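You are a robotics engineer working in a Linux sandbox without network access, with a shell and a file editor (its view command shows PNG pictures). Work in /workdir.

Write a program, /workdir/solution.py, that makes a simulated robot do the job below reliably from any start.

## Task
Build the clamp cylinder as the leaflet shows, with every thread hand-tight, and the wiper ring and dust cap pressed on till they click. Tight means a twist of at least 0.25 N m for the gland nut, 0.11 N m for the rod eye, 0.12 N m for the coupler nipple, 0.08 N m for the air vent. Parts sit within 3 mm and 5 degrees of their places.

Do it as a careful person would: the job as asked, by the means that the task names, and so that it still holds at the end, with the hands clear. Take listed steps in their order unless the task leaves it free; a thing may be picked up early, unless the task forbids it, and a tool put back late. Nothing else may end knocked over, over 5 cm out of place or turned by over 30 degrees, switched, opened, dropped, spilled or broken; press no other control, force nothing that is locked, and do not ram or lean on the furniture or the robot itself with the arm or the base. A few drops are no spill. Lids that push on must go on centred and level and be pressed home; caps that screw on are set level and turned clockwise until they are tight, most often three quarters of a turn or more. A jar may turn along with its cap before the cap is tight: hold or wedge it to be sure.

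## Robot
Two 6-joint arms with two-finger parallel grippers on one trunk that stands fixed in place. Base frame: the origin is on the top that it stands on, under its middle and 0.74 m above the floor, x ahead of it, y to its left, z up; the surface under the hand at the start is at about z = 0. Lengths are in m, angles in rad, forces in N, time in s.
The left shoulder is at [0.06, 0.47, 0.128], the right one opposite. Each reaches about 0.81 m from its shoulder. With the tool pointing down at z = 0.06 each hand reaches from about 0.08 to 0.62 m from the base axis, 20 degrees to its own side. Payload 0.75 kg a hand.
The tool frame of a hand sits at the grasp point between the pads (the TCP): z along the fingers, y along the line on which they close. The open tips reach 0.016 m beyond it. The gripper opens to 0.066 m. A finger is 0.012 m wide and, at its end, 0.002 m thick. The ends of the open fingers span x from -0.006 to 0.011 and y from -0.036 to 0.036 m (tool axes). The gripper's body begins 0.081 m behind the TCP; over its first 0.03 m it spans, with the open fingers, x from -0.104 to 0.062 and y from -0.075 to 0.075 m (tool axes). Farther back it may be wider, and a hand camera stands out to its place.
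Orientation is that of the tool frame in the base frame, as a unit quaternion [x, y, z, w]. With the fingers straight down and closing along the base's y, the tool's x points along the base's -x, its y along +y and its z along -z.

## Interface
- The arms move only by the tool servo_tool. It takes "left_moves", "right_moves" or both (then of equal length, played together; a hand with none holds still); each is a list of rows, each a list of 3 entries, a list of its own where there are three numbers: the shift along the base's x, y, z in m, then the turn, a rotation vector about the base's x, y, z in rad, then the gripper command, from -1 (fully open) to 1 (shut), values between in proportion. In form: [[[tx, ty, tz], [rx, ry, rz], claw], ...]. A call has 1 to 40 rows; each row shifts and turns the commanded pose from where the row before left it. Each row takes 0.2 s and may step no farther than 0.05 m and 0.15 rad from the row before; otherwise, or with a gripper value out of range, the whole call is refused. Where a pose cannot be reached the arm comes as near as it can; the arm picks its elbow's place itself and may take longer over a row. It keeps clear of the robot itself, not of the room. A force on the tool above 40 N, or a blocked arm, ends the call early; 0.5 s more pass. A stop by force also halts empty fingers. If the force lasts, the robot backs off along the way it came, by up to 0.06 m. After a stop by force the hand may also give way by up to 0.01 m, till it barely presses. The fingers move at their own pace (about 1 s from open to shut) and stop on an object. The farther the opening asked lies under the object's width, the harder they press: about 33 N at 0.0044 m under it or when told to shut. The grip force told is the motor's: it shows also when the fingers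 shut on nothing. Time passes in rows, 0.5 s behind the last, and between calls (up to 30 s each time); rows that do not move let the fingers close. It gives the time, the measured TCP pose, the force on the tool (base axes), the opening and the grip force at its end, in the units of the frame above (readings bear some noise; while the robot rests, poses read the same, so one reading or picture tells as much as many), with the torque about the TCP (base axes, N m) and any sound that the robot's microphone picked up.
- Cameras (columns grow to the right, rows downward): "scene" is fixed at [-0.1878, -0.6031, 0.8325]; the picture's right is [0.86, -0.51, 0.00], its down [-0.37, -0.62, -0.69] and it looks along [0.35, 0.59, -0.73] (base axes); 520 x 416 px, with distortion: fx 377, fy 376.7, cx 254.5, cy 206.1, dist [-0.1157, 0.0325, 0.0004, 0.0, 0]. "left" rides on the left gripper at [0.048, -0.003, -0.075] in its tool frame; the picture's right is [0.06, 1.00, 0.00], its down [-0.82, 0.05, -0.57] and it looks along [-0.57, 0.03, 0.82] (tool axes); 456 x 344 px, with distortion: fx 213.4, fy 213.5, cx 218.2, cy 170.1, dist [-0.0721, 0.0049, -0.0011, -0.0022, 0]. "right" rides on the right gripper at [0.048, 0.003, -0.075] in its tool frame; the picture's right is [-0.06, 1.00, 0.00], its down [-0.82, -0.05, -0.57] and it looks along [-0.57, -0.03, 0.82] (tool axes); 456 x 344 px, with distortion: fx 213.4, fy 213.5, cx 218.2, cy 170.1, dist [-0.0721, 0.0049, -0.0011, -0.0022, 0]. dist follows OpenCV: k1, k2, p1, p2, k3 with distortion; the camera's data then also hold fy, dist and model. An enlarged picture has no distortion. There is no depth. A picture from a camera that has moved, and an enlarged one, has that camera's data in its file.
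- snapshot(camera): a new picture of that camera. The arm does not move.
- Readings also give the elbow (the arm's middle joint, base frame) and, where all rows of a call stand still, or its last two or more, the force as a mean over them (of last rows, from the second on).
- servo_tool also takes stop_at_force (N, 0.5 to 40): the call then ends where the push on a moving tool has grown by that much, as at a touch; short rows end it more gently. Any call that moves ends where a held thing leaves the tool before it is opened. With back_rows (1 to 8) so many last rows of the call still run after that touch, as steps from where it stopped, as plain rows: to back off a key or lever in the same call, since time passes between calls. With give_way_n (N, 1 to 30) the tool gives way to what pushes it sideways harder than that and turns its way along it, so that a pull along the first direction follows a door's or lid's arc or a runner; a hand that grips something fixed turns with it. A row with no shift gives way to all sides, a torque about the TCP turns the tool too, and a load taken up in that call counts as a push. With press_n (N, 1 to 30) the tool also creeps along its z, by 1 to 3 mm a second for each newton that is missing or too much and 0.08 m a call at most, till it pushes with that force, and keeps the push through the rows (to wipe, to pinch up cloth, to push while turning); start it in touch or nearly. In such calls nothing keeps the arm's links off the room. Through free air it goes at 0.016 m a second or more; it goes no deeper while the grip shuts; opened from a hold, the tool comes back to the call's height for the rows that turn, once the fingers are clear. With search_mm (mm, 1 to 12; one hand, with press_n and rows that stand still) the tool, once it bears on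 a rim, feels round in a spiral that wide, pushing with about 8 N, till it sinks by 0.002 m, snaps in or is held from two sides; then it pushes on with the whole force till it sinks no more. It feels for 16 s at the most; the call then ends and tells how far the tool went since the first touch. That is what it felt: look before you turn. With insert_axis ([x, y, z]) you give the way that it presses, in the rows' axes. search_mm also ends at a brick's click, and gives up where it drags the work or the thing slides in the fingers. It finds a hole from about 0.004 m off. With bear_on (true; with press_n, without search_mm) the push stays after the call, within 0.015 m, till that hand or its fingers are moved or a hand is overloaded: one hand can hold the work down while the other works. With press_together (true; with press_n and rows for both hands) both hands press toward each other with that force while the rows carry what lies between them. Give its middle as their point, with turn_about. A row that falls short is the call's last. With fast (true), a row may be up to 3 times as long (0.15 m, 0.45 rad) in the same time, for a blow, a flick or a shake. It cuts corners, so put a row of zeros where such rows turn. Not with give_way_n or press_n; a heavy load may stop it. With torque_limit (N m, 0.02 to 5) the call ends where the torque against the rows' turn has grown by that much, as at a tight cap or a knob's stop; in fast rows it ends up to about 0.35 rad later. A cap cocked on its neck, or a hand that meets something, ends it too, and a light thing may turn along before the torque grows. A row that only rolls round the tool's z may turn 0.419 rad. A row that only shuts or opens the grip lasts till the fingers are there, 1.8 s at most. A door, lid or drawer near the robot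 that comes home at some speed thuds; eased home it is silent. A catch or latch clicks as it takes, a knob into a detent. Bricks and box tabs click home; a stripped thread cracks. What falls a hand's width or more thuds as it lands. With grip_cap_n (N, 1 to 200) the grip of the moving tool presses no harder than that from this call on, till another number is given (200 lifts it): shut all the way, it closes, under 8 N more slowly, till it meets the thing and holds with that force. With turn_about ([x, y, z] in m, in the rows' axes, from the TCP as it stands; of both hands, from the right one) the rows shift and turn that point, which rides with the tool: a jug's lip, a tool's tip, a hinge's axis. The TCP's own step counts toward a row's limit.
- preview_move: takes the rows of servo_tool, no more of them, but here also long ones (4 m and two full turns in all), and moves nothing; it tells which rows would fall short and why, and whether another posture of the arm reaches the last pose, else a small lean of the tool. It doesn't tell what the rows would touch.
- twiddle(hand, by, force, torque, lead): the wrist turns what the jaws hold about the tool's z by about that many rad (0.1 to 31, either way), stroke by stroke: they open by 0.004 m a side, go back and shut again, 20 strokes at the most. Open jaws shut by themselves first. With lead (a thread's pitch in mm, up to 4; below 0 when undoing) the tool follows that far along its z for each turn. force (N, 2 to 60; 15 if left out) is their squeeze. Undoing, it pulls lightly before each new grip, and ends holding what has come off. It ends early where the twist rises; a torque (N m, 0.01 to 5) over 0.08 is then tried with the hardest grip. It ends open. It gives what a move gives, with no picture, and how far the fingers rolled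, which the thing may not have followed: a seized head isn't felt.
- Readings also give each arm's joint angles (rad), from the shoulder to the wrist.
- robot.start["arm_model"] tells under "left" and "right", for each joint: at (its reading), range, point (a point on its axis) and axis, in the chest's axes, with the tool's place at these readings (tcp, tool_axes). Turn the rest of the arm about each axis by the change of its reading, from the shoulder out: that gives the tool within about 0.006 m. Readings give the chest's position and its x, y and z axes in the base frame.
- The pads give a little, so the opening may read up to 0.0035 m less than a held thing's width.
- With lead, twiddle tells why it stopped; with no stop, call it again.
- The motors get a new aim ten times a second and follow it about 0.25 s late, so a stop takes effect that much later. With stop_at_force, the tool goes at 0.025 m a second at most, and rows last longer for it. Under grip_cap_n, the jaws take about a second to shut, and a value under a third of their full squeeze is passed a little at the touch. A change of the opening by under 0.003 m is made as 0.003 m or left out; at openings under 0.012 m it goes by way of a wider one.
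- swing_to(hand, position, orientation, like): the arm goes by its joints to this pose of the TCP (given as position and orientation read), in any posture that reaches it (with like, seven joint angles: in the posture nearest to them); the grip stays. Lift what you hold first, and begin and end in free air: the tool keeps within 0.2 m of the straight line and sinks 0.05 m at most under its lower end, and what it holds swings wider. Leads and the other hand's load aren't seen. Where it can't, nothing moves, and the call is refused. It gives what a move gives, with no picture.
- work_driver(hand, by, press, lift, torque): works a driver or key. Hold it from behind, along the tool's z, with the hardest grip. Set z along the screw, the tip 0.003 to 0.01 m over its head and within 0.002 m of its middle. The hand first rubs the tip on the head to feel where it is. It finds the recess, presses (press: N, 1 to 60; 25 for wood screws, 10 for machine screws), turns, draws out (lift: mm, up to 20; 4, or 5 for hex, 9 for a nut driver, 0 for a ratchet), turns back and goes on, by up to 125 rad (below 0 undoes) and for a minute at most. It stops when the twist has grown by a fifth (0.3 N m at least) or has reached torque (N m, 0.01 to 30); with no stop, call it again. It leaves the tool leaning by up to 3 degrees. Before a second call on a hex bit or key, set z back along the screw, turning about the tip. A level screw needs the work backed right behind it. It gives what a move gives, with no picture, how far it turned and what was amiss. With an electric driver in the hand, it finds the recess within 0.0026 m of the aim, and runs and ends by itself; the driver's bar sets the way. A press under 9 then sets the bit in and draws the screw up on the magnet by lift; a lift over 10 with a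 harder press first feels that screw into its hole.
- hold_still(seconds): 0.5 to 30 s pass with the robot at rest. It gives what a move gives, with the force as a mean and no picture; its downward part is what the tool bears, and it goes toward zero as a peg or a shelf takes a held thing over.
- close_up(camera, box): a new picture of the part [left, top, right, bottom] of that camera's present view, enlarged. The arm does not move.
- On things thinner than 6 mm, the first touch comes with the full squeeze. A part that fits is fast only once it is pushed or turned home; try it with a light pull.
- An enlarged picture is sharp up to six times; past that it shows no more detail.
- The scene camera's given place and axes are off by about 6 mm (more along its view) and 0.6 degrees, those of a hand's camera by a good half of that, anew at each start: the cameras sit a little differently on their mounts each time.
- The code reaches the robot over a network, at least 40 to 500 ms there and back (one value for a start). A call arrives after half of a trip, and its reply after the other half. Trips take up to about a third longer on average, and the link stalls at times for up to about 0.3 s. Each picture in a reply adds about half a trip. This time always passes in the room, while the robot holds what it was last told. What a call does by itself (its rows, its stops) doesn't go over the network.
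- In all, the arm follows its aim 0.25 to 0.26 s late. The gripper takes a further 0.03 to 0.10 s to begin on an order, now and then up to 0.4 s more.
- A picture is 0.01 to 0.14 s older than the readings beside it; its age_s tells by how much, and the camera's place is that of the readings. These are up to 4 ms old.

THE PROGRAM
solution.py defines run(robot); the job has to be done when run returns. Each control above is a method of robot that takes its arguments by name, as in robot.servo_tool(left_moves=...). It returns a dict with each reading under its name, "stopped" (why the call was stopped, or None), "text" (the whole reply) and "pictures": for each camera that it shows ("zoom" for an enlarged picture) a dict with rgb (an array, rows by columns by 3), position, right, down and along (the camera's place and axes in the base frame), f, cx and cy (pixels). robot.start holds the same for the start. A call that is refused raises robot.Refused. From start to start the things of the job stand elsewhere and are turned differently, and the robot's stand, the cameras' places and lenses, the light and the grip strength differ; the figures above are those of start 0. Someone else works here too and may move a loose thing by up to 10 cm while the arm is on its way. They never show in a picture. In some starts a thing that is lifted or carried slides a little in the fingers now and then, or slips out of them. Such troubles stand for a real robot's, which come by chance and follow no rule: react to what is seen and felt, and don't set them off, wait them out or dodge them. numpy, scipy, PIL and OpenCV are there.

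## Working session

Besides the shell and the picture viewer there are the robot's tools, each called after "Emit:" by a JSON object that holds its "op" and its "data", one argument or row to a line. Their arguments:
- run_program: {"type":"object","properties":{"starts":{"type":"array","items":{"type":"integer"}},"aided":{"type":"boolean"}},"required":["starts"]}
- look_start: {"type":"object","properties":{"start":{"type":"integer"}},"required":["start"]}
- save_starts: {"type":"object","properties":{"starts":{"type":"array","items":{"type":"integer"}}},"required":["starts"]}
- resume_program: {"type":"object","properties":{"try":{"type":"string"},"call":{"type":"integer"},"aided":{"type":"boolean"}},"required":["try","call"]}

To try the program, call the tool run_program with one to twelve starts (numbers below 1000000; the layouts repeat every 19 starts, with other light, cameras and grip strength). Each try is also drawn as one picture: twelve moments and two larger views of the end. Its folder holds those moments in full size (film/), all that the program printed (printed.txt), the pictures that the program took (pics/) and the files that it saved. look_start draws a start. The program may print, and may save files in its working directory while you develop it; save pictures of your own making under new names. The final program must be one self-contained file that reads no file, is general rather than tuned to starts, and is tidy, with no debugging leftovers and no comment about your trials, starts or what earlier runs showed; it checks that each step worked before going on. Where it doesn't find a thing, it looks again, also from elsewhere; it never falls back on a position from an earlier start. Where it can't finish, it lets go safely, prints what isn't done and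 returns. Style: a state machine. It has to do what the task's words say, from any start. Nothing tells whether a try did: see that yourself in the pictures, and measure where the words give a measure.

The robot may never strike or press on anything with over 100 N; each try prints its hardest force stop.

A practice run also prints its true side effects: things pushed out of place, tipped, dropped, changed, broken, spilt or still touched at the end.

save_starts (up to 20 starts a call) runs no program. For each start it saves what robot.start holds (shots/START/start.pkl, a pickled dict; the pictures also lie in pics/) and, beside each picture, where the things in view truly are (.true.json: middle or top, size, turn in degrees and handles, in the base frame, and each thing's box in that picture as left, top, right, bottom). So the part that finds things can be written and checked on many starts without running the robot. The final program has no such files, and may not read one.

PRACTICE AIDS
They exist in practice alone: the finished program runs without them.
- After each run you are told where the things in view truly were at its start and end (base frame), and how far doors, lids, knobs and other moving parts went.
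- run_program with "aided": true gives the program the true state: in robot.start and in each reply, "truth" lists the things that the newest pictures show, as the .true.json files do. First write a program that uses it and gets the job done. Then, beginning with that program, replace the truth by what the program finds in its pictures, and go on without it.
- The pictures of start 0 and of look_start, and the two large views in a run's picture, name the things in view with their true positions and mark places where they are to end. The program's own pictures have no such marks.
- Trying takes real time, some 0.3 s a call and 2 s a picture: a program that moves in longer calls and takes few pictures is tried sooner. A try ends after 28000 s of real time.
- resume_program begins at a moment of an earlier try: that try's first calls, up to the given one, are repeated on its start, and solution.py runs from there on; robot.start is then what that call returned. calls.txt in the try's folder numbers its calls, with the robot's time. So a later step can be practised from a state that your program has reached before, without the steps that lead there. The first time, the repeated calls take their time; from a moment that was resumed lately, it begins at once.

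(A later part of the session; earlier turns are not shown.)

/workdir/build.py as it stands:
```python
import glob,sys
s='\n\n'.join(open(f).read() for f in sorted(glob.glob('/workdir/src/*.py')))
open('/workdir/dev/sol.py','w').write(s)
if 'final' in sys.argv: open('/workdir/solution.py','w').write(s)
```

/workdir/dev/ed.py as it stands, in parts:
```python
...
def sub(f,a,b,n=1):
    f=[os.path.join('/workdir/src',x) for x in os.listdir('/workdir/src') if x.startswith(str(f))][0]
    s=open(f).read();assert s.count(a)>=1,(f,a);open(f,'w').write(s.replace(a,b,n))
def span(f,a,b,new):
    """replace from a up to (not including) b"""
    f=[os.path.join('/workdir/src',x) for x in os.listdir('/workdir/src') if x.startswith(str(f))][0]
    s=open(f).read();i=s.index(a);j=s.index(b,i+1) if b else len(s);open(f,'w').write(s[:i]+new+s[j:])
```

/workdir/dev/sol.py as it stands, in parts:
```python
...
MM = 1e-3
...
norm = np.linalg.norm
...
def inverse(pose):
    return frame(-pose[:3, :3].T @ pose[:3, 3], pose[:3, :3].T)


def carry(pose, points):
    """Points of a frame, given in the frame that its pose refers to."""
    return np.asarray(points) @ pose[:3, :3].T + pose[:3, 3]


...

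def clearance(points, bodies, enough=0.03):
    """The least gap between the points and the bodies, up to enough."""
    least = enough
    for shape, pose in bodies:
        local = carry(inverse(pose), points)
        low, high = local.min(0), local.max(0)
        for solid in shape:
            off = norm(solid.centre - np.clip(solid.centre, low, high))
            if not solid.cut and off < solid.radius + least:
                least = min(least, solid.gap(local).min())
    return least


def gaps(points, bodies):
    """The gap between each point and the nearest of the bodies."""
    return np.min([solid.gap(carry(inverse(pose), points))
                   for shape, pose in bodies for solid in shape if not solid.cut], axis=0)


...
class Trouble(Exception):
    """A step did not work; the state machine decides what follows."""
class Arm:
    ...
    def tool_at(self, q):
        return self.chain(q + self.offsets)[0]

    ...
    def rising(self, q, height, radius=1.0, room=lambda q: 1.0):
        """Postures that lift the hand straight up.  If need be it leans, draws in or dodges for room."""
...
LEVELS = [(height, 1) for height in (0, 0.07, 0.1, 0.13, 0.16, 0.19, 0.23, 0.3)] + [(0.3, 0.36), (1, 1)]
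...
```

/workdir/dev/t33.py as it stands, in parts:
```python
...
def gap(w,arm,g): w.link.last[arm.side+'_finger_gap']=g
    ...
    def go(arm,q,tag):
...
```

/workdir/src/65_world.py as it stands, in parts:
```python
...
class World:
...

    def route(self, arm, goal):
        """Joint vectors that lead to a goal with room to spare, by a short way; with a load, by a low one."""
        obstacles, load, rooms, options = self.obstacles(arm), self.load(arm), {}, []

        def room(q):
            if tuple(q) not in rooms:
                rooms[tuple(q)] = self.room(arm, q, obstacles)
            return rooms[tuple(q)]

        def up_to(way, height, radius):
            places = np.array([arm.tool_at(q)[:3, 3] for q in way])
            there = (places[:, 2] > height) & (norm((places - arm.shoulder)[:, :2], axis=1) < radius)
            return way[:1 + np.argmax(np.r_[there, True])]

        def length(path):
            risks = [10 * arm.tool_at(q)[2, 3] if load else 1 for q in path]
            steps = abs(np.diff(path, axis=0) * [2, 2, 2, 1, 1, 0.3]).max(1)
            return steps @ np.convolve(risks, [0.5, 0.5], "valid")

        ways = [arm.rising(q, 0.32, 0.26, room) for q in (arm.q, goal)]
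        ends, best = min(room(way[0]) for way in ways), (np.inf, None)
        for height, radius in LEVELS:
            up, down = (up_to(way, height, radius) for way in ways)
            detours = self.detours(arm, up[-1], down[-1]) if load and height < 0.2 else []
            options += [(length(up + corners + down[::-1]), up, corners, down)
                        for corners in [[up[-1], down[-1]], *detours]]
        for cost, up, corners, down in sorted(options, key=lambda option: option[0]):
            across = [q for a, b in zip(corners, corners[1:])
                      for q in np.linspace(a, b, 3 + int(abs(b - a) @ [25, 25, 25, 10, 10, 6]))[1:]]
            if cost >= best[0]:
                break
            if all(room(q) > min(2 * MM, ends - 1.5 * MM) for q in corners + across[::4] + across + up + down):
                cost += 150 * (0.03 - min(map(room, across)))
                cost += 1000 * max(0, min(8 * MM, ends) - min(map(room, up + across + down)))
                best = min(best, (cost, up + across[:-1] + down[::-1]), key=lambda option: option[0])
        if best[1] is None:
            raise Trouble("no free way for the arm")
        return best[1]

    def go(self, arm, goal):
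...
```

```bash
cd /workdir; cat dev/drive.py; cat dev/wrapper.py; cat dev/wrapper_fumble.py; cat /tmp/b.txt
```

```text
"""dev wrapper: logs, checkpoints"""
import sol,pickle,glob,traceback,time
from sol import *
from harness import *
import harness
STATES='survey choose pick set_down insert fasten press screw regrip let_go check recover stop align tamp'.split()
class Halt(Exception): pass
CFG={'stop':None}
def instrument():
    spy(sol)
    F0=sol.Fit
    for nm in('measure_held','measure_mounted'):
        def mk(nm,m0):
            def m(w,arm,part,*a,**k):
                fits=[]
                class F(F0):
                    def __init__(s,view,shape,guess,spread,others=(),*a,**k): F0.__init__(s,view,shape,guess,spread,others,*a,**k);s.o=others;fits.append(s)
                sol.Fit=F;old=part.local
                try: r=m0(w,arm,part,*a,**k)
                finally: sol.Fit=F0
                n=w.link.robot.n
                log('  ',n,nm[8:].upper(),part,r,'e',[round(float(f.score),2) for f in fits],'n',[f.count for f in fits][:2],mm(part.local[:3,3]),'axis',mm(part.local[:3,2]),'change',mm(difference(part.local,old)))
                if fits: shot(fits[-1].view,[part.body],f"{n:04d} {nm[8:]} {part}",fits[-1].o)
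                return r
            return m
        setattr(sol.World,nm,mk(nm,getattr(sol.World,nm)))
    for nm in STATES:
        if not hasattr(sol.Job,nm): continue
        def mk(nm,m0):
            def m(job):
                w=job.world;p=job.todo[0] if job.todo else None
                log(f"== {nm} {p} call {w.link.robot.n} t{w.link.last['time']:.0f}",'' if p is None or p.pose is None else f'{mm(p.pose[:3,3])} tilt {np.degrees(angle_between(p.pose[:3,2],Z)):.1f}')
                if nm in('choose','insert','fasten','set_down') or CFG.get('all'):
                    r=w.link.robot;w.link.robot=None;pickle.dump((r.n,job,nm),open(f"ck_{r.n:04d}_{nm}_{p.name.split()[-1] if p else ''}.pkl",'wb'));w.link.robot=r
                if CFG['stop'] and CFG['stop'](job,nm): raise Halt
                t=time.process_time()
                try: r=m0(job)
                except Trouble as e: log('!! TROUBLE',nm,e);raise
                if nm=='choose' and job.grasp and job.todo: g=job.grasp;log(f'   plan {g.arm.side} yaw {g.yaw:.2f} lean {g.lean} turn {g.turn:.1f} ease {g.ease:.2f} gap {mm(g.gap)} mounts {job.mounts} cpu {time.process_time()-t:.1f}')
                return r
            m.__name__=nm
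            return m
        setattr(sol.Job,nm,mk(nm,getattr(sol.Job,nm)))
    s0=sol.Arm.settle
    def st(a,G,*x,**k):
        n=a.link.robot.n;m=difference(a.tool,G);r=s0(a,G,*x,**k);log('     settled',r,mm(m),'->',mm(difference(a.tool,G)),'in',a.link.robot.n-n);return r
    sol.Arm.settle=st
    l0=sol.Job.lower
    def lo(j,h,*a,**k):
        r=l0(j,h,*a,**k);b=j.world.base;log('     lower to',mm(h),r,mm((inverse(b.pose)@j.part.pose)[:3,3]-j.part.port));return r
    sol.Job.lower=lo
def undo_test():
    t0=sol.Job.tighten;done=set()
    def t(j,options):
        r=t0(j,options);a=j.arm
        if r and j.part.name not in done:
            done.add(j.part.name);q0=a.q[5];T=[]
            while a.q[5]>q0-.16 and len(T)<30:
                a.roll(-.0125,.1,**options);T.append(f'{a.twist:.2f}@{(a.q[5]-q0)*1e3:.0f}')
            log('UNDO',j.part,' '.join(T));a.roll(.08,.05,**options);r=t0(j,options)
        return r
    sol.Job.tighten=t
def job_for(robot,ck=None):
    if ck is None: return Job(Logged(robot)),None
    run,n=ck.split('/')
    n,job,nm=pickle.load(open(sorted(glob.glob(f'/workdir/runs/{run}*/ck_{int(n):04d}*.pkl'))[0],'rb'))
    w=job.world;w.link.robot=Logged(robot);w.link.robot.n=n;w.link.last.update(robot.start)
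    for p,new in zip(w.things,[Thing('cylinder body','grey'),Thing('fitting holder','wood')]+parts_in_order()):
        p.__dict__.update({k:v for k,v in new.__dict__.items() if k not in('spot','parent','local','last_seen','trust')})
    for k,v in dict(levels=[],efforts=0).items(): job.__dict__.setdefault(k,v)
    for t in w.things: t.shape=SHAPES[t.name]
    return job,getattr(job,nm)
def drive(robot,ck=None,stop=None,then=None,pre=None):
    instrument();CFG['stop']=stop
    job,state=job_for(robot,ck)
    if pre: state=pre(job) or state
    try: job.run(state) if state else job.run()
    except Halt:
        CFG['stop']=None
        if then: then(job)
    return job
def fumble(robot,p=.35,only=None):
    """stress test: let go of the load part-way through carries"""
    rng=np.random.default_rng(int(abs(robot.start['left_position'][0]*1e4+robot.start['right_ft_force'][0]*77+robot.start['pictures']['left']['f']*1e3)))
    g0=sol.World.go;f0=sol.Arm.follow;S={'w':None,'n':{}}
    def go(w,arm,goal):
        S['w']=w
        try: return g0(w,arm,goal)
        finally: S['w']=None
    def follow(arm,path,**o):
        w=S['w'];part=w and w.load(arm)
        if part and len(path)>6 and S['n'].get(part.name,0)<2 and (only is None or part.name in only) and rng.random()<p:
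            S['n'][part.name]=S['n'].get(part.name,0)+1
            k=int(rng.integers(2,min(len(path)-1,30)));f0(arm,path[:k+1],**o)
            log('FUMBLE',part,'row',k,'of',len(path),mm(part.middle),'rel',mm(carry(inverse(w.base.pose),part.middle)))
            arm.set_gap(arm.gap+10*MM);arm.set_gap(0);return 'fumbled'
        return f0(arm,path,**o)
    sol.World.go=go;sol.Arm.follow=follow
import sys; sys.path.insert(0,'/workdir/dev')
from drive import *
def run(robot): drive(robot)
import sys; sys.path.insert(0,'/workdir/dev')
from drive import *
def run(robot): fumble(robot);drive(robot)
10 130s 46 routes 2.17s each rows 1014 low: n 205 mean 96 >150: 24 tall: n 172 mean 187 x<80: 16 []
11 136s 57 routes 1.83s each rows 1132 low: n 257 mean 86 >150: 11 tall: n 155 mean 175 x<80: 40 []
13 149s 31 routes 4.49s each rows 785 low: n 170 mean 122 >150: 14 tall: n 160 mean 188 x<80: 17 []
16 215s 44 routes 4.37s each rows 969 low: n 265 mean 147 >150: 187 tall: n 138 mean 188 x<80: 20 []
18 121s 47 routes 2.12s each rows 990 low: n 232 mean 95 >150: 37 tall: n 162 mean 183 x<80: 0 []
```

```bash
cd /workdir; cat src/10_maths.py | sed -n 1,97p; cat src/55_calib.py; cat dev/ed.py; cat dev/t20.py | head -40; ls runs | tail -15
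```

```text
"""Builds the clamp cylinder with two arms, guided by their hand cameras.

The parts are found by colour and measured by fitting their edges.  The same
measurements calibrate the arms.  A state machine then mounts part after part
in the leaflet's order and checks each step before it goes on.
"""
import itertools

import cv2
import numpy as np
from scipy.spatial import ConvexHull
from scipy.spatial.transform import Rotation

MM = 1e-3
PI = np.pi
X, Y, Z = np.eye(3)
norm = np.linalg.norm


# ---------------------------------------------------------------- poses

def rot(vector):
    """The rotation matrix of a rotation vector."""
    return cv2.Rodrigues(np.array(vector, float))[0]


def rotvec(matrix):
    """The rotation vector of a rotation matrix."""
    m = matrix
    v = np.array([m[2, 1] - m[1, 2], m[0, 2] - m[2, 0], m[1, 0] - m[0, 1]]) / 2
    sin, cos = norm(v), (m[0, 0] + m[1, 1] + m[2, 2] - 1) / 2
    if cos < -0.99:
        return Rotation.from_matrix(m[:3, :3]).as_rotvec()
    return v * np.arctan2(sin, cos) / sin if sin > 1e-12 else v


def frame(position=(0, 0, 0), rotation=np.eye(3)):
    pose = np.eye(4)
    pose[:3, :3], pose[:3, 3] = rotation, position
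    return pose


def spin(angle):
    return frame(rotation=rot(Z * angle))


def inverse(pose):
    return frame(-pose[:3, :3].T @ pose[:3, 3], pose[:3, :3].T)


def carry(pose, points):
    """Points of a frame, given in the frame that its pose refers to."""
    return np.asarray(points) @ pose[:3, :3].T + pose[:3, 3]


def nudged(pose, step):
    """The pose shifted by step[:3] and turned about its origin by step[3:]."""
    return frame(pose[:3, 3] + step[:3], rot(step[3:]) @ pose[:3, :3])


def raised(pose, height):
    return frame(Z * height) @ pose


def difference(pose, other):
    """The step that nudges other into pose."""
    return np.r_[pose[:3, 3] - other[:3, 3], rotvec(pose[:3, :3] @ other[:3, :3].T)]


def unit(vector):
    return vector / (norm(vector, axis=-1, keepdims=True) + 1e-12)


def wrap(angle):
    return (angle + PI) % (2 * PI) - PI


def heading(vector):
    return np.arctan2(vector[1], vector[0])


def angle_between(a, b):
    return np.arctan2(norm(np.cross(a, b)), a @ b)


def aligning(a, b):
    """The least rotation that takes one direction to another."""
    return rot(unit(np.cross(a, b)) * angle_between(a, b))


def pointing(yaw, tilt=0.0):
    """Fingers down, the camera looking along yaw; tilt swings them that way."""
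    return rot(Z * yaw) @ rot(-Y * tilt) @ np.diag([-1.0, 1.0, -1.0])


def grid(*axes):
    return np.stack(np.meshgrid(*axes, indexing="ij"), -1).reshape(-1, len(axes))
# ---------------------------------------------------------------- calibration

class Spot:
    """Where a thing stands or lies on the table, for as long as it stays there."""

    def __init__(self, pose):
        self.pose = pose


class Sighting:
    """A fit of a thing at a spot, boiled down to a weighted measure of its pose."""

    def __init__(self, fit, spot):
        view = fit.view
        self.arm, self.q, self.camera = view.arm, view.q, view.pose
        self.spot, self.pose = spot, fit.pose
        ray = fit.pose[:3, 3] - self.camera[:3, 3]
        sway = np.vstack([np.cross(np.eye(3), ray).T, np.eye(3)]) * 0.002
        doubt = sway @ sway.T + np.diag([0.3 * MM] * 3 + [0.01] * 3) ** 2
        doubt[:3, :3] += np.outer(ray, ray) * (0.004 + 0.02 / np.sqrt(fit.count)) ** 2
        soften = np.linalg.inv(np.eye(6) + fit.hessian @ doubt)
        values, vectors = np.linalg.eigh(soften @ fit.hessian)
        keep = values > 4
        self.root = vectors.T[keep] * np.sqrt(values[keep, None])
        self.bias = vectors.T[keep] @ soften @ fit.gradient / np.sqrt(values[keep])

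    def linearised(self):
        """Its weighted miss, and how that changes with joints, mount and spot."""
        tool, points, axes = self.arm.chain(self.q + self.arm.offsets)
        camera, place = tool @ self.arm.mount, self.spot.pose[:3, 3]
        points = np.vstack([points, np.tile(camera[:3, 3], (3, 1))])
        axes = np.vstack([axes, tool[:3, :3].T])
        turning = -np.c_[np.cross(axes, place - points), axes].T
        shifting = -np.vstack([tool[:3, :3], np.zeros((3, 3))])
        change = np.c_[turning[:, :6], shifting, turning[:, 6:], np.eye(6)[:, [0, 1, 5]]]
        then = self.camera @ inverse(camera)
        miss = self.root @ difference(then @ self.spot.pose, self.pose) + self.bias
        return miss, self.root @ np.kron(np.eye(2), then[:3, :3]) @ change


def calibrate(arms, sightings, rounds=3):
    """Adjusts joint offsets, camera mounts and spots to all the sightings."""
    spots = list(dict.fromkeys(sighting.spot for sighting in sightings))
    prior = np.repeat([0.03, 3 * MM, 0.005], [6, 3, 3]) ** -2.0
    first = 12 * len(arms)
    for _ in range(rounds if sightings else 0):
        state = np.concatenate([np.r_[arm.offsets, difference(arm.mount, arm.given_mount)]
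                                for arm in arms] + [np.zeros(3 * len(spots))])
        hessian = np.diag(np.r_[np.tile(prior, len(arms)), np.tile([1, 1, 10], len(spots))])
        gradient = hessian @ state
        rows = [sighting.linearised() for sighting in sightings]
        usual = max(8, 3 * np.median([miss @ miss for miss, _ in rows]))
        for sighting, (miss, change) in zip(sightings, rows):
            which = np.r_[12 * arms.index(sighting.arm) + np.arange(12),
                          first + 3 * spots.index(sighting.spot) + np.arange(3)]
            weight = 1 / (1 + miss @ miss / usual)
            hessian[np.ix_(which, which)] += weight * change.T @ change
            gradient[which] += weight * change.T @ miss
        step = np.linalg.solve(hessian, -gradient)
        for arm, part in zip(arms, step[:first].reshape(-1, 12)):
            arm.offsets, arm.mount = arm.offsets + part[:6], nudged(arm.mount, part[6:])
        for spot, (x, y, yaw) in zip(spots, step[first:].reshape(-1, 3)):
            spot.pose = nudged(spot.pose, np.array([x, y, 0, 0, 0, yaw]))
import os
def sub(f,a,b,n=1):
    f=[os.path.join('/workdir/src',x) for x in os.listdir('/workdir/src') if x.startswith(str(f))][0]
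    s=open(f).read();assert s.count(a)>=1,(f,a);open(f,'w').write(s.replace(a,b,n))
def span(f,a,b,new):
    """replace from a up to (not including) b"""
    f=[os.path.join('/workdir/src',x) for x in os.listdir('/workdir/src') if x.startswith(str(f))][0]
    s=open(f).read();i=s.index(a);j=s.index(b,i+1) if b else len(s);open(f,'w').write(s[:i]+new+s[j:])
from lab import *
import sys,time
def world(s):
    w=World(fake(s));T=truth(s)
    for t in w.things:
        if t.name in T:
            P=true_pose(t.name,T[t.name]);t.put_at(t.levelled(P))
    l=T['leaflet'];w.leaflet=frame(np.array(l['centre'])*[1,1,0],rot(Z*np.radians(l['yaw'])))
    return w
for s in map(int,sys.argv[1:] if __name__=="__main__" else []):
    w=world(s);pl=Planner(w);out=[];t0=time.time()
    for p in w.parts:
        if p.pose is None: continue
        o=p.name.split()[-1]+':'
        for k in range(5):
            try: g,m=pl.plan(p)
            except Trouble as e: o+=str(e);break
            o+=g.arm.side[0].upper()+('t' if g.turn else 'l' if g.lean else 'e' if abs(g.local[1,2])>.5 else '')+'%.1f'%g.ease
            F=pl.fitters(p)
            if m: o+='>%.1f'%F[g.arm];break
            local=g.local
            me,cell,yaw=pl.stopover(g,local,F);p.put_at(p.levelled(pl.laying(g,local,cell,yaw)@local));o+='(%.1f)'%me
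        p.put_on(w.base,frame(p.port+Z*p.seat));out.append(o)
    print(s,'%.0fs'%(time.time()-t0),' '.join(out),flush=True)
050_start50
051_start61
051_start62
051_start65
051_start68
051_start70
051_start71
051_start72
051_start73
052_start74
052_start75
052_start79
052_start85
052_start86
052_start89
```

```bash
cd /workdir/dev; python3 - <<'E'
from ed import *
sub(10,'import itertools','import functools\nimport itertools')
sub(10,'''def grid(*axes):''','''def remembering(function):
    """The same function of a vector, which works out each value only once."""
    cached = functools.cache(lambda *values: function(np.array(values)))
    return lambda vector: cached(*vector)


def grid(*axes):''')
span(65,'    def route(','    def go(','''    def route(self, arm, goal):
        """Joint vectors that lead to a goal with room to spare, by a short way; with a load, by a low one."""
        obstacles, load, options = self.obstacles(arm), self.load(arm), {}
        room = remembering(lambda q: self.room(arm, q, obstacles))
        place = remembering(lambda q: arm.tool_at(q)[:3, 3])

        def up_to(way, height, radius):
            there = [place(q)[2] > height and norm((place(q) - arm.shoulder)[:2]) < radius for q in way]
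            return way[:1 + np.argmax(there + [True])]

        def length(path):
            risks = [10 * place(q)[2] if load else 1 for q in path]
            steps = abs(np.diff(path, axis=0) * [2, 2, 2, 1, 1, 0.3]).max(1)
            return steps @ np.convolve(risks, [0.5, 0.5], "valid")

        ways = [arm.rising(q, 0.32, 0.26, room) for q in (arm.q, goal)]
        ends, best = min(room(way[0]) for way in ways), (np.inf, None)
        for height, radius in LEVELS:
            up, down = (up_to(way, height, radius) for way in ways)
            if (len(up), len(down), 0) not in options:
                detours = self.detours(arm, up[-1], down[-1]) if load and height < 0.2 else []
                for count, corners in enumerate([[up[-1], down[-1]], *detours]):
                    options[len(up), len(down), count] = length(up + corners + down[::-1]), up, corners, down
        for cost, up, corners, down in sorted(options.values(), key=lambda option: option[0]):
            if cost >= best[0]:
                break
            across = [q for a, b in zip(corners, corners[1:])
                      for q in np.linspace(a, b, 3 + int(abs(b - a) @ [25, 25, 25, 10, 10, 6]))[1:]]
            least = min(2 * MM, ends - 1.5 * MM)
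            if all(room(q) > least for q in up + down) and all(
                    room(q) > max(least, 0.03 - (best[0] - cost) / 150) for q in corners[1:] + across[::4] + across):
                cost += 150 * (0.03 - min(map(room, across)))
                cost += 1000 * max(0, min(8 * MM, ends) - min(map(room, up + across + down)))
                best = min(best, (cost, up + across[:-1] + down[::-1]), key=lambda option: option[0])
        if best[1] is None:
            raise Trouble("no free way for the arm")
        return best[1]

''')
E
cd ..; python3 build.py; cd dev; (timeout 500 python3 t33.py 0 16 > /tmp/a.txt 2>&1 &  timeout 500 python3 -m cProfile -s cumtime t33.py 13 2>&1 | head -50 > /tmp/b.txt; wait); cat /tmp/a.txt /tmp/b.txt
```

```text
0 57s 40 routes 1.11s each rows 902 low: n 190 mean 109 >150: 28 tall: n 150 mean 179 x<80: 51 []
16 74s 44 routes 1.13s each rows 969 low: n 265 mean 147 >150: 187 tall: n 138 mean 188 x<80: 20 []
13 66s 31 routes 1.64s each rows 785 low: n 170 mean 122 >150: 14 tall: n 160 mean 188 x<80: 17 []
         55751096 function calls (55718412 primitive calls) in 66.798 seconds

   Ordered by: cumulative time

   ncalls  tottime  percall  cumtime  percall filename:lineno(function)
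    382/1    0.003    0.000   66.825   66.825 {built-in method builtins.exec}
        1    0.001    0.001   66.825   66.825 t33.py:1(<module>)
    61835    5.554    0.000   56.357    0.001 sol.py:247(clearance)
    18821    0.532    0.000   55.251    0.003 sol.py:457(room)
    31/27    0.010    0.000   50.867    1.884 t33.py:10(go)
    14893    0.122    0.000   48.949    0.003 sol.py:1373(room)
       31    0.045    0.001   42.939    1.385 sol.py:1393(route)
    76741    0.123    0.000   41.790    0.001 sol.py:100(<lambda>)
    15598    0.015    0.000   41.667    0.003 sol.py:99(<lambda>)
    12543    0.011    0.000   41.461    0.003 sol.py:1396(<lambda>)
     2415    0.006    0.000   37.246    0.015 {built-in method builtins.all}
  2091120   21.841    0.000   21.841    0.000 {method 'reduce' of 'numpy.ufunc' objects}
   987337    0.354    0.000   12.724    0.000 {method 'max' of 'numpy.ndarray' objects}
   987354    0.220    0.000   12.370    0.000 _methods.py:41(_amax)
       42    0.009    0.000   12.230    0.291 sol.py:1555(mounting)
  1059892    0.415    0.000   10.256    0.000 {method 'min' of 'numpy.ndarray' objects}
  1059909    0.252    0.000    9.841    0.000 _methods.py:45(_amin)
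       16    0.000    0.000    9.826    0.614 sol.py:1658(fitters)
       13    0.001    0.000    9.773    0.752 sol.py:1664(plan)
     1584    0.029    0.000    8.662    0.005 sol.py:1502(ease)
  2430356    4.296    0.000    7.650    0.000 _linalg.py:2623(norm)
  2390828    1.803    0.000    6.209    0.000 fromnumeric.py:2241(clip)
      552    0.021    0.000    6.173    0.011 sol.py:1587(free_roll)
   976381    5.866    0.000    5.976    0.000 sol.py:52(carry)
       62    0.071    0.001    5.129    0.083 sol.py:434(rising)
   834023    2.554    0.000    5.040    0.000 sol.py:48(inverse)
  2391569    0.981    0.000    4.410    0.000 fromnumeric.py:51(_wrapfunc)
    63069    0.482    0.000    4.045    0.000 sol.py:400(chain)
   138496    0.979    0.000    3.869    0.000 sol.py:187(gap)
    81892    0.835    0.000    3.802    0.000 sol.py:397(turns)
   532379    0.313    0.000    3.224    0.000 sol.py:23(rot)
  2390764    0.742    0.000    3.060    0.000 {method 'clip' of 'numpy.ndarray' objects}
    83272    1.105    0.000    2.959    0.000 sol.py:129(gap)
   935185    1.015    0.000    2.822    0.000 sol.py:38(frame)
   532379    2.718    0.000    2.718    0.000 {Rodrigues}
  2390828    2.318    0.000    2.318    0.000 _methods.py:98(_clip)
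       50    0.006    0.000    2.226    0.045 sol.py:1514(grasp)
   935913    1.296    0.000    1.809    0.000 _twodim_base_impl.py:176(eye)
  2425701    1.514    0.000    1.514    0.000 {method 'dot' of 'numpy.ndarray' objects}
       56    0.004    0.000    1.427    0.025 __init__.py:1(<module>)
    20802    0.033    0.000    1.415    0.000 sol.py:409(tool_at)
        6    0.001    0.000    1.411    0.235 sol.py:1635(stopover)
    97406    0.269    0.000    0.970    0.000 numeric.py:1482(moveaxis)
    12535    0.315    0.000    0.741    0.000 sol.py:412(solve)
```

```bash
cd /workdir/dev; python3 - <<'E'
from ed import *
span(20,'def clearance(','def gaps(','''def clearance(points, bodies, enough=0.03):
    """The least gap between the points and the bodies, up to enough."""
    least, low, high = enough, points.min(0), points.max(0)
    for shape, pose in bodies:
        centres = carry(pose, [solid.centre for solid in shape])
        for solid, off in zip(shape, norm(np.maximum(np.maximum(low - centres, centres - high), 0), axis=1)):
            if not solid.cut and off < solid.radius + least:
                least = min(least, solid.gap(carry(inverse(pose), points)).min())
    return least


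''')
E
cd ..; python3 build.py; cd dev; (timeout 500 python3 t33.py 0 16 > /tmp/a.txt 2>&1 &  timeout 500 python3 t33.py 13 1 2>&1 | head -50 > /tmp/b.txt; wait); cat /tmp/a.txt /tmp/b.txt; cd ..; grep -h -E "FUMBLE|TROUBLE" runs/052_start74/dbg.txt | tail -40; cat runs/052_start74/printed.txt | tail -20
```

```text
0 29s 40 routes 0.54s each rows 902 low: n 190 mean 109 >150: 28 tall: n 150 mean 179 x<80: 51 []
16 37s 44 routes 0.54s each rows 969 low: n 265 mean 147 >150: 187 tall: n 138 mean 188 x<80: 20 []
13 25s 31 routes 0.59s each rows 785 low: n 170 mean 122 >150: 14 tall: n 160 mean 188 x<80: 17 []
1 37s 51 routes 0.44s each rows 1061 low: n 225 mean 88 >150: 31 tall: n 152 mean 176 x<80: 17 []
FUMBLE air vent row 12 of 14 [ 274.2 -227.5   55.1] rel [-144.5   63.7   55.1]
!! TROUBLE set_down fumbled
FUMBLE air vent row 17 of 31 [ 314.9 -209.3  181.8] rel [-134.6   20.3  181.8]
!! TROUBLE insert fumbled
FUMBLE coupler nipple row 10 of 18 [174.7  96.3 125.6] rel [191.5  99.7 125.6]
!! TROUBLE set_down fumbled
FUMBLE coupler nipple row 2 of 8 [173.5 101.2  77.4] rel [196.6 100.2  77.4]
!! TROUBLE set_down fumbled
FUMBLE dust cap row 11 of 29 [ 209.1 -279.1  188. ] rel [-190.9  129.7  188. ]
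!! TROUBLE set_down fumbled
FUMBLE dust cap row 8 of 43 [ 272.7 -344.8  122.1] rel [-266.    77.5  122.1]
!! TROUBLE set_down fumbled
FUMBLE piston rod row 5 of 13 [149.   24.3 215.1] rel [117.8 141.3 215.1]
!! TROUBLE insert fumbled
FUMBLE stop tube row 8 of 16 [155.6  45.9 229.5] rel [138.1 131.8 229.5]
!! TROUBLE insert fumbled
FUMBLE stop tube row 7 of 16 [135.9  54.2 220.5] rel [149.5 150.1 220.5]
!! TROUBLE insert fumbled
FUMBLE guide bush row 12 of 15 [137.4  65.5  69.9] rel [160.4 147.4  69.9]
!! TROUBLE set_down fumbled
FUMBLE wiper ring row 13 of 16 [328.6 -91.1 222.7] rel [-24.  -17.3 222.7]
!! TROUBLE insert fumbled
FUMBLE wiper ring row 12 of 16 [ 337.8 -104.3  236. ] rel [-38.5 -24.2 236. ]
!! TROUBLE insert fumbled
!! TROUBLE choose the wiper ring is nowhere to be seen
FUMBLE rod eye row 16 of 34 [209.9  27.8 297.5] rel [111.7  82.1 297.5]
!! TROUBLE insert fumbled
set_down: fumbled
insert: fumbled
set_down: fumbled
set_down: fumbled
set_down: fumbled
set_down: fumbled
insert: fumbled
insert: fumbled
insert: fumbled
set_down: fumbled
insert: fumbled
insert: fumbled
choose: the wiper ring is nowhere to be seen
The wiper ring is at its seat, but it is not sure to be fast.
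insert: fumbled
The cylinder is built.
```

```bash
cd /workdir; grep -n -A70 "FUMBLE wiper" runs/052_start74/dbg.txt | cut -c1-220 | grep -v -E "^\d*-\s+[0-9]+ (servo|snap|close)" | head -150; ls runs/052_start74 | grep -i wiper
```

```text
1341:FUMBLE wiper ring row 13 of 16 [328.6 -91.1 222.7] rel [-24.  -17.3 222.7]
1342-   918 t1580 servo r 2  [335.  -92.8 235.6] F -3 -2 -3 Tz 0.0 roll -0.065 gap 44.0 0  heard: thud, thud 
1343-   919 t1581 servo r 2  [334.8 -93.  235.6] F -4 -6 -5 Tz 0.0 roll -0.065 gap 0.0 22   
1344-!! TROUBLE insert fumbled
1345-== recover wiper ring call 919 t1581 [328.7 -90.8 216.6] tilt 0.6
1346-   920 t1582 servo r 2  [334.7 -93.3 235.6] F -4 -6 -5 Tz -0.01 roll -0.065 gap 16.1 0   
1347-   921 t1584 servo r 6  [335.6 -92.2 266.5] F -6 -10 -6 Tz 0.0 roll -0.065 gap 16.1 0   
1348-== choose wiper ring call 921 t1584 
1349-   922 t1588 servo r 14  [ 138.  -198.5  306.2] F 0 5 4 Tz -0.02 roll -0.988 gap 16.1 0   
1350-   zoom 924 wiper ring q0.56 e0.53 n114 [343.9 133.9  17.6] 
1351-   zoom 924 rod eye q0.26 e0.08 n214 [341.8 148.5  10.9] 
1352-   zoom 925 wiper ring q1.00 e0.70 n168 [ 455.3 -157.6   17.2] 
1353-   zoom 925 rod eye q0.27 e0.08 n244 [ 457.5 -160.3   10.8] 
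1354-   plan right yaw -0.96 lean 0 turn 0.0 ease 0.87 gap 55.2 mounts False cpu 5.9
1355-== pick wiper ring call 925 t1588 [ 458.7 -162.5   17.6] tilt 90.0
1356-   926 t1601 servo r 32  [ 459.7 -167.2   77.1] F 1 1 2 Tz 0.1 roll 1.581 gap 55.0 0   
1357-   zoom 927 wiper ring q0.98 e0.62 n269 [ 456.6 -158.3   17.1] [ 1.4 -0.7 -0.5  2.5  1.7  6.1]
1358-   928 t1603 servo r 5  [ 461.8 -165.5   44. ] F 1 0 2 Tz 0.07 roll 1.583 gap 55.0 0   
1359-   929 t1604 servo r 2  [ 460.9 -166.7   35. ] F 2 1 2 Tz 0.0 roll 1.587 gap 55.0 0   
1360-   930 t1605 servo r 1  [ 460.  -166.7   29.5] F 0 0 2 Tz -0.04 roll 1.585 gap 55.0 0   
1361-     settled True [ 0.4 -0.5  4.9  1.1 -2.6 -4.3] -> [-0.5 -0.4 -0.6  0.7  3.8 -4. ] in 1
1362-   931 t1606 servo r 2 {'grip_cap_n': 200} [ 460.3 -166.9   29.3] F -2 -2 1 Tz 0.04 roll 1.585 gap 33.0 33   
1363-   932 t1608 servo r 7  [ 457.9 -168.4   59.2] F 0 -0 -4 Tz 0.0 roll 1.585 gap 33.0 33   
1364-   933 t1610 servo r 4  [ 458.  -168.4   69.5] F -1 -1 -4 Tz 0.04 roll 1.585 gap 33.0 33   
1365-   934 HELD wiper ring True e [0.69] n [247] [-3.3  0.1 13.7] axis [999.9   9.2  -5.3] change [-0.2  0.1  1.   0.   6.2 12.5]
1366-== set_down wiper ring call 934 t1610 [ 456.9 -165.2   56.9] tilt 89.7
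1367-   935 t1619 servo r 29  [ 410.6 -261.4   63.7] F 1 0 3 Tz -0.09 roll -1.581 gap 33.0 33   
1368-   936 HELD wiper ring True e [0.66] n [246] [-3.4  0.  13.9] axis [999.9   7.9  -7.5] change [-0.1 -0.1  0.3 -0.   2.2 -1.3]
1369-   937 t1620 servo r 3  [ 410.1 -261.9   42.4] F 1 1 2 Tz -0.11 roll -1.595 gap 33.0 32   
1370-   938 t1621 servo r 1  [ 410.3 -264.5   34.9] F -1 0 3 Tz 0.01 roll -1.595 gap 33.0 33   
1371-     settled True [ 0.4 -1.   0.4 -1.2  0.7 -0.1] -> [ 0.4 -1.   0.4 -1.2  0.7 -0.1] in 0
1372-   939 t1622 servo r 1  [ 410.2 -264.5   33.4] F 1 1 2 Tz 0.03 roll -1.595 gap 33.0 33   
1373-   940 t1623 servo r 1  [ 410.7 -264.2   31.4] F 1 1 2 Tz 0.0 roll -1.595 gap 33.0 33   
1374-   941 t1624 servo r 1  [ 410.9 -264.2   29.5] F 1 1 3 Tz 0.01 roll -1.595 gap 33.0 33   
1375-   942 t1625 servo r 2  [ 411.  -263.3   29.1] F 2 1 1 Tz -0.08 roll -1.595 gap 51.0 0   
1376-   943 t1627 servo r 7  [ 407.4 -265.6   62.1] F -1 0 -4 Tz 0.0 roll -1.597 gap 51.0 0   
1377-   zoom 944 wiper ring q0.97 e0.59 n270 [ 411.2 -260.6   16.9] [ 0.1  0.1 -0.7 -0.6 -0.3 -4.4]
1378-== choose wiper ring call 944 t1627 [ 408.3 -255.6   17.6] tilt 90.0
1379-   plan right yaw 2.08 lean 0.87 turn 1.6 ease 0.69 gap 55.2 mounts False cpu 0.8
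1380-== pick wiper ring call 944 t1627 [ 408.3 -255.6   17.6] tilt 90.0
1381-   945 t1632 servo r 14  [ 417.4 -274.1   73.6] F 2 0 2 Tz 0.02 roll -2.276 gap 55.0 0   
1382-   zoom 946 wiper ring q1.03 e0.86 n292 [ 410.9 -259.8   17. ] [-0.4  1.1 -0.6  1.1  0.6  3.2]
1383-   947 t1634 servo r 5  [ 415.4 -273.1   39.2] F -3 -1 1 Tz -0.09 roll -2.334 gap 55.0 0   
1384-   948 t1634 servo r 1  [ 415.3 -273.4   32.9] F -1 -1 2 Tz -0.01 roll -2.346 gap 55.0 0   
1385-   949 t1635 servo r 1  [ 416.8 -273.1   27.6] F 0 -0 2 Tz 0.05 roll -2.365 gap 55.0 0   
1386-     settled True [ 0.  -0.3  6.2  0.4  5.4 -2. ] -> [ 1.6  0.   0.8  1.8 -8.2  1.2] in 1
1387-   950 t1636 servo r 2 {'grip_cap_n': 200} [ 416.9 -272.9   27.4] F 1 -0 0 Tz 0.0 roll -2.367 gap 33.2 33   
1388-   951 t1638 servo r 7  [ 414.1 -273.3   60.3] F -1 1 -4 Tz -0.06 roll -2.299 gap 33.2 33   
1389-   952 HELD wiper ring True e [0.84] n [250] [-1.8  0.1 19.5] axis [ 647.1    4.1 -762.4] change [-0.4  0.1  0.4  0.2 -0.5  2.2]
1390-== set_down wiper ring call 952 t1638 [ 406.2 -254.6   50.7] tilt 90.3
1391-   953 t1646 servo r 26  [ 421.8 -271.2   46.9] F -7 -2 0 Tz 0.0 roll 0.654 gap 33.2 33   
1392-   954 HELD wiper ring True e [0.95] n [250] [-1.7  0.2 19.3] axis [ 649.     2.3 -760.8] change [ 0.1  0.  -0.1 -0.3 -2.4 -2.4]
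1393-   955 t1647 servo r 3  [ 421.4 -270.8   27.1] F 2 0 3 Tz -0.02 roll 0.654 gap 33.2 33   
1394-   956 t1648 servo r 1  [ 419.9 -270.6   19.7] F 2 1 3 Tz 0.01 roll 0.637 gap 33.2 33   
1395-     settled True [-0.2  0.7  1.3 -1.8  1.2  1.6] -> [-0.2  0.7  1.3 -1.8  1.2  1.6] in 0
1396-   957 t1649 servo r 1  [ 419.7 -270.7   17.2] F 2 0 2 Tz 0.0 roll 0.634 gap 33.2 33   
1397-   958 t1650 servo r 1  [ 419.3 -270.8   14.9] F 1 1 3 Tz 0.03 roll 0.63 gap 33.2 33   
1398-   959 t1650 servo r 1  [ 418.9 -270.7   14.2] F 2 0 4 Tz 0.02 roll 0.627 gap 33.2 33   
1399-   960 t1651 servo r 1  [ 418.9 -270.7   14.2] F 1 -1 6 Tz -0.01 roll 0.625 gap 33.2 33   
1400-   961 t1652 servo r 2  [ 417.8 -274.5   14. ] F -3 -4 6 Tz 0.03 roll 0.62 gap 50.4 0   
1401-   962 t1654 servo r 7  [ 416.5 -272.2   42.4] F -1 -0 -4 Tz 0.08 roll 0.663 gap 51.3 0   
1402-   963 t1656 servo r 4  [ 417.1 -272.    54.2] F -0 0 -4 Tz 0.04 roll 0.679 gap 51.3 0   
1403-   zoom 964 wiper ring q1.01 e0.90 n269 [ 409.3 -258.5    5.1] [ 0.5  0.9 -1.  -1.3 -5.   0. ]
1404-== choose wiper ring call 964 t1656 [ 409.4 -258.5    0. ] tilt 0.0
1405-   plan right yaw 0.52 lean 0 turn 0.0 ease 1.00 gap 55.2 mounts True cpu 0.2
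1406-== pick wiper ring call 964 t1656 [ 409.4 -258.5    0. ] tilt 0.0
1407-   965 t1660 servo r 15  [ 412.  -258.5   65.3] F 1 0 3 Tz -0.07 roll -0.016 gap 55.2 0   
1408-   zoom 966 wiper ring q0.95 e0.87 n274 [ 409.7 -258.3    5.3] [ 0.2  0.3 -0.7 -0.   0.4 -0. ]
1409-   967 t1662 servo r 5  [ 412.8 -262.3   32.7] F 1 1 3 Tz -0.06 roll -0.023 gap 55.2 0   
1410-   968 t1664 servo r 2  [ 412.7 -263.1   23.8] F 2 1 3 Tz 0.0 roll -0.023 gap 55.2 0   
1411-   969 t1664 servo r 1  [ 412.5 -262.9   18.3] F -2 -2 1 Tz 0.01 roll -0.023 gap 55.2 0   
--
1418:FUMBLE wiper ring row 12 of 16 [ 337.8 -104.3  236. ] rel [-38.5 -24.2 236. ]
1419-   974 t1672 servo r 2  [ 342.9 -107.7  247.3] F -3 -5 -4 Tz 0.04 roll -0.063 gap 43.1 0  heard: thud 
1420-   975 t1674 servo r 2  [ 342.9 -107.7  247.3] F -0 -1 -0 Tz 0.0 roll -0.063 gap 0.0 26   
1421-!! TROUBLE insert fumbled
1422-== recover wiper ring call 975 t1674 [ 338. -104.  230.] tilt 0.8
1423-   976 t1675 servo r 2  [ 342.9 -107.7  247.3] F -0 0 -0 Tz 0.01 roll -0.063 gap 16.1 0   
1424-   977 t1677 servo r 6  [ 343.4 -107.4  277.4] F -6 -8 -5 Tz -0.01 roll -0.063 gap 16.1 0   
1425-== choose wiper ring call 977 t1677 
1426-   978 t1681 servo r 15  [ 137.5 -198.5  306.5] F 0 6 3 Tz -0.03 roll -0.984 gap 16.1 0   
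1427-   zoom 980 wiper ring q0.53 e0.49 n115 [343.3 132.5  17.5] 
1428-   zoom 980 rod eye q0.29 e0.10 n196 [339.5 145.4  10.9] 
1429-   981 t1687 servo r 18  [ 243.5 -162.1  309.3] F 3 6 4 Tz 0.02 roll 0.552 gap 16.1 0   
1430-   zoom 983 wiper ring q0.75 e0.51 n44 [481.9  -3.7  17.5] 
1431-   zoom 983 rod eye q0.93 e0.42 n28 [496.3   4.6  10.8] 
1432-   984 t1693 servo r 18  [180.3 -50.4 310.7] F -2 -10 -7 Tz 0.07 roll 2.578 gap 16.1 0   
1433-   zoom 986 wiper ring q0.31 e0.25 n127 [ 603.3 -184.2   17.6] 
1434-   zoom 987 wiper ring q0.00 e0.00 n0 [394.3 -94.6  17.6] 
1435-   988 t1700 servo r 20  [ 309.4 -471.1  306.8] F 4 1 3 Tz -0.05 roll -0.012 gap 16.1 0   
1436-   989 t1705 servo l 20  [278.7  77.3 314.1] F -4 6 -4 Tz 0.05 roll -1.045 gap 45.5 0   
1437-   zoom 991 wiper ring q0.71 e0.42 n48 [399.3  -3.3  17.6] 
1438-   zoom 991 rod eye q0.72 e0.34 n68 [404.8  -4.1  10.9] 
1439-   992 t1712 servo l 20  [277.5  76.  311.3] F -4 7 -6 Tz -0.09 roll 1.1 gap 45.5 0   
1440-   zoom 994 wiper ring q0.04 e0.09 n51 [ 369.9 -197.8    6.1] 
1441-   zoom 994 rod eye q0.14 e0.24 n19 [ 360.3 -170.4   10.9] 
1442-   995 t1716 servo l 11  [276.7  74.3 308.7] F 3 -7 4 Tz 0.06 roll 0.056 gap 45.5 0   
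1443-   zoom 997 wiper ring q0.22 e0.62 n23 [ 357.5 -250.7   17.6] 
1444-   998 t1721 servo l 14  [319.9 458.5 311.3] F 4 -0 3 Tz -0.08 roll 0.042 gap 45.5 0   
1445-   999 t1725 servo r 14  [284.2 -94.5 310.9] F -4 -4 -2 Tz 0.08 roll 1.52 gap 16.1 0   
1446-   zoom 1001 wiper ring q0.25 e0.14 n146 [ 186.3 -440.2   17.6] 
1447-   1002 t1734 servo r 32  [ 318.4 -216.5  306.3] F 2 6 4 Tz -0.09 roll -1.986 gap 16.1 0   
1448-   zoom 1004 wiper ring q0.41 e0.28 n132 [330.4 170.2  17.7] 
1449-   zoom 1004 rod eye q0.27 e0.11 n190 [322.6 206.5  10.9] 
1450-   zoom 1005 wiper ring q0.03 e0.50 n87 [337.8 -65.1  17.6] 
1451-   zoom 1005 rod eye q0.03 e0.22 n154 [ 336.4 -104.7   10.9] 
1452-   zoom 1006 wiper ring q0.03 e0.70 n16 [328.1   3.5  17.6] 
1453-   zoom 1006 rod eye q0.00 e0.00 n0 [318.5   0.6  10.9] 
1454-   1007 t1740 servo r 11  [179.6 -49.8 310.1] F -1 -5 -4 Tz -0.09 roll -2.585 gap 16.1 0   
1455-   zoom 1009 wiper ring q0.00 e0.00 n0 [376.4 -67.2  17.6] 
1456-   1010 t1746 servo r 18  [283.2 -92.1 310.7] F -3 -6 -4 Tz 0.06 roll -1.098 gap 16.1 0   
1457-   1012 t1749 servo r 8  [285.8 -92.1 312. ] F 1 0 2 Tz -0.05 roll -1.593 gap 16.1 0   
1458-   1014 t1755 servo r 24  [ 445.1 -253.4  300.1] F 2 2 0 Tz 0.04 roll 0.471 gap 16.1 0   
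1459-   1016 t1760 servo r 16  [178.7 -47.2 311. ] F 4 8 5 Tz 0.03 roll 2.531 gap 16.1 0   
1460-   1018 t1762 servo r 6  [282.  -94.8 310.9] F -5 -6 -6 Tz -0.09 roll 2.0 gap 16.1 0   
1461-   zoom 1020 wiper ring q0.45 e0.31 n127 [587.2 -24.4  17.6] 
1462-   zoom 1020 rod eye q0.27 e0.10 n227 [587.2 -35.7  10.9] 
1463-   zoom 1021 wiper ring q0.49 e0.43 n114 [ -10.3 -355.2   17.5] 
1464-   1022 t1767 servo r 8  [285.7 -93.2 310.1] F -6 -9 -7 Tz -0.05 roll 1.536 gap 16.1 0   
1465-   zoom 1024 wiper ring q0.14 e0.06 n136 [ 264.8 -570.1   17.7] 
1466-   zoom 1024 rod eye q0.22 e0.08 n177 [ 278.3 -555.3   10.9] 
1467-   zoom 1025 wiper ring q0.00 e0.00 n0 [363.8 -64.5  17.6] 
1468-   zoom 1025 rod eye q0.28 e0.29 n35 [355.4 -58.2  10.9] 
1469-   1026 t1774 servo r 14  [ 310.2 -472.1  307.3] F 4 1 5 Tz -0.09 roll -0.03 gap 16.1 0   
1470-   1027 t1777 servo l 12  [237.9 148.  311.8] F -3 5 -5 Tz -0.01 roll 1.07 gap 45.5 0   
1471-   zoom 1029 wiper ring q0.00 e0.19 n120 [ 282.9 -119.2   17.7] 
1472-   zoom 1030 wiper ring q0.00 e0.00 n0 [ 310.7 -168.8   17.6] 
1473-   1031 t1785 servo l 30  [275.6  75.5 309.4] F -1 4 -2 Tz 0.05 roll -1.953 gap 45.5 0   
1474-   zoom 1033 wiper ring q1.10 e0.83 n20 [ 291.  -156.3   17.6] 
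1475-   zoom 1033 rod eye q0.92 e0.64 n25 [ 294.7 -157.7   10.9] 
1476-   1034 t1792 servo l 18  [415.9 365.4 300.8] F 5 -2 2 Tz -0.08 roll -0.981 gap 45.5 0   
1477-   zoom 1036 wiper ring q0.50 e0.38 n116 [347.4 -92.4  17.6] 
1478-   zoom 1036 rod eye q0.42 e0.20 n116 [ 340.  -100.5   10.9] 
1479-   1037 t1797 servo l 18  [373.5 278.  311.1] F 4 -2 2 Tz 0.1 roll -2.456 gap 45.5 0   
1480-   zoom 1039 wiper ring q0.24 e0.14 n109 [ 339.6 -118.    17.8] 
1481-   zoom 1039 rod eye q0.61 e0.21 n100 [ 327.2 -117.    11. ] 
1482-   1040 t1804 servo l 22  [370.4 147.4 313.2] F -6 6 -6 Tz -0.05 roll 0.042 gap 45.5 0   
1483-   zoom 1042 wiper ring q0.90 e0.75 n23 [ 265.7 -183.8   17.7] 
1484-   zoom 1042 rod eye q0.89 e0.55 n16 [ 272.3 -188.6   10.9] 
1485-   1043 t1812 servo l 29  [493.3 343.4 311.1] F 7 -2 4 Tz -0.07 roll 2.602 gap 45.5 0   
1486-   zoom 1045 wiper ring - 
1487-   zoom 1045 rod eye q0.56 e0.20 n49 [287.9   8.6  11. ] 
1488-   1046 t1818 servo l 20  [170.   35.1 318.1] F -2 5 -3 Tz 0.12 roll 1.625 gap 45.5 0   
v_0007_wiper_ring.png
v_0008_wiper_ring.png
v_0014_wiper_ring.png
v_0022_wiper_ring.png
v_0023_wiper_ring.png
v_0024_wiper_ring.png
v_0025_wiper_ring.png
v_0029_wiper_ring.png
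v_0030_wiper_ring.png
v_0034_wiper_ring.png
v_0035_wiper_ring.png
v_0036_wiper_ring.png
v_0040_wiper_ring.png
v_0045_wiper_ring.png
v_0046_wiper_ring.png
v_0049_wiper_ring.png
v_0055_wiper_ring.png
v_0056_wiper_ring.png
v_0057_wiper_ring.png
v_0058_wiper_ring.png
v_0256_wiper_ring.png
v_0257_wiper_ring.png
v_0274_wiper_ring.png
v_0275_wiper_ring.png
v_0276_wiper_ring.png
v_0277_wiper_ring.png
v_0481_wiper_ring.png
v_0485_wiper_ring.png
v_0559_wiper_ring.png
v_0600_wiper_ring.png
v_0910_wiper_ring.png
v_0916_held_wiper_ring.png
v_0927_wiper_ring.png
v_0934_held_wiper_ring.png
v_0936_held_wiper_ring.png
v_0944_wiper_ring.png
v_0946_wiper_ring.png
v_0952_held_wiper_ring.png
v_0954_held_wiper_ring.png
v_0964_wiper_ring.png
v_0966_wiper_ring.png
v_0972_held_wiper_ring.png
v_1059_mounted_wiper_ring.png
v_1073_mounted_wiper_ring.png
v_1087_mounted_wiper_ring.png
v_1101_mounted_wiper_ring.png
v_1116_mounted_wiper_ring.pnggrep: warning: stray \ before d
```

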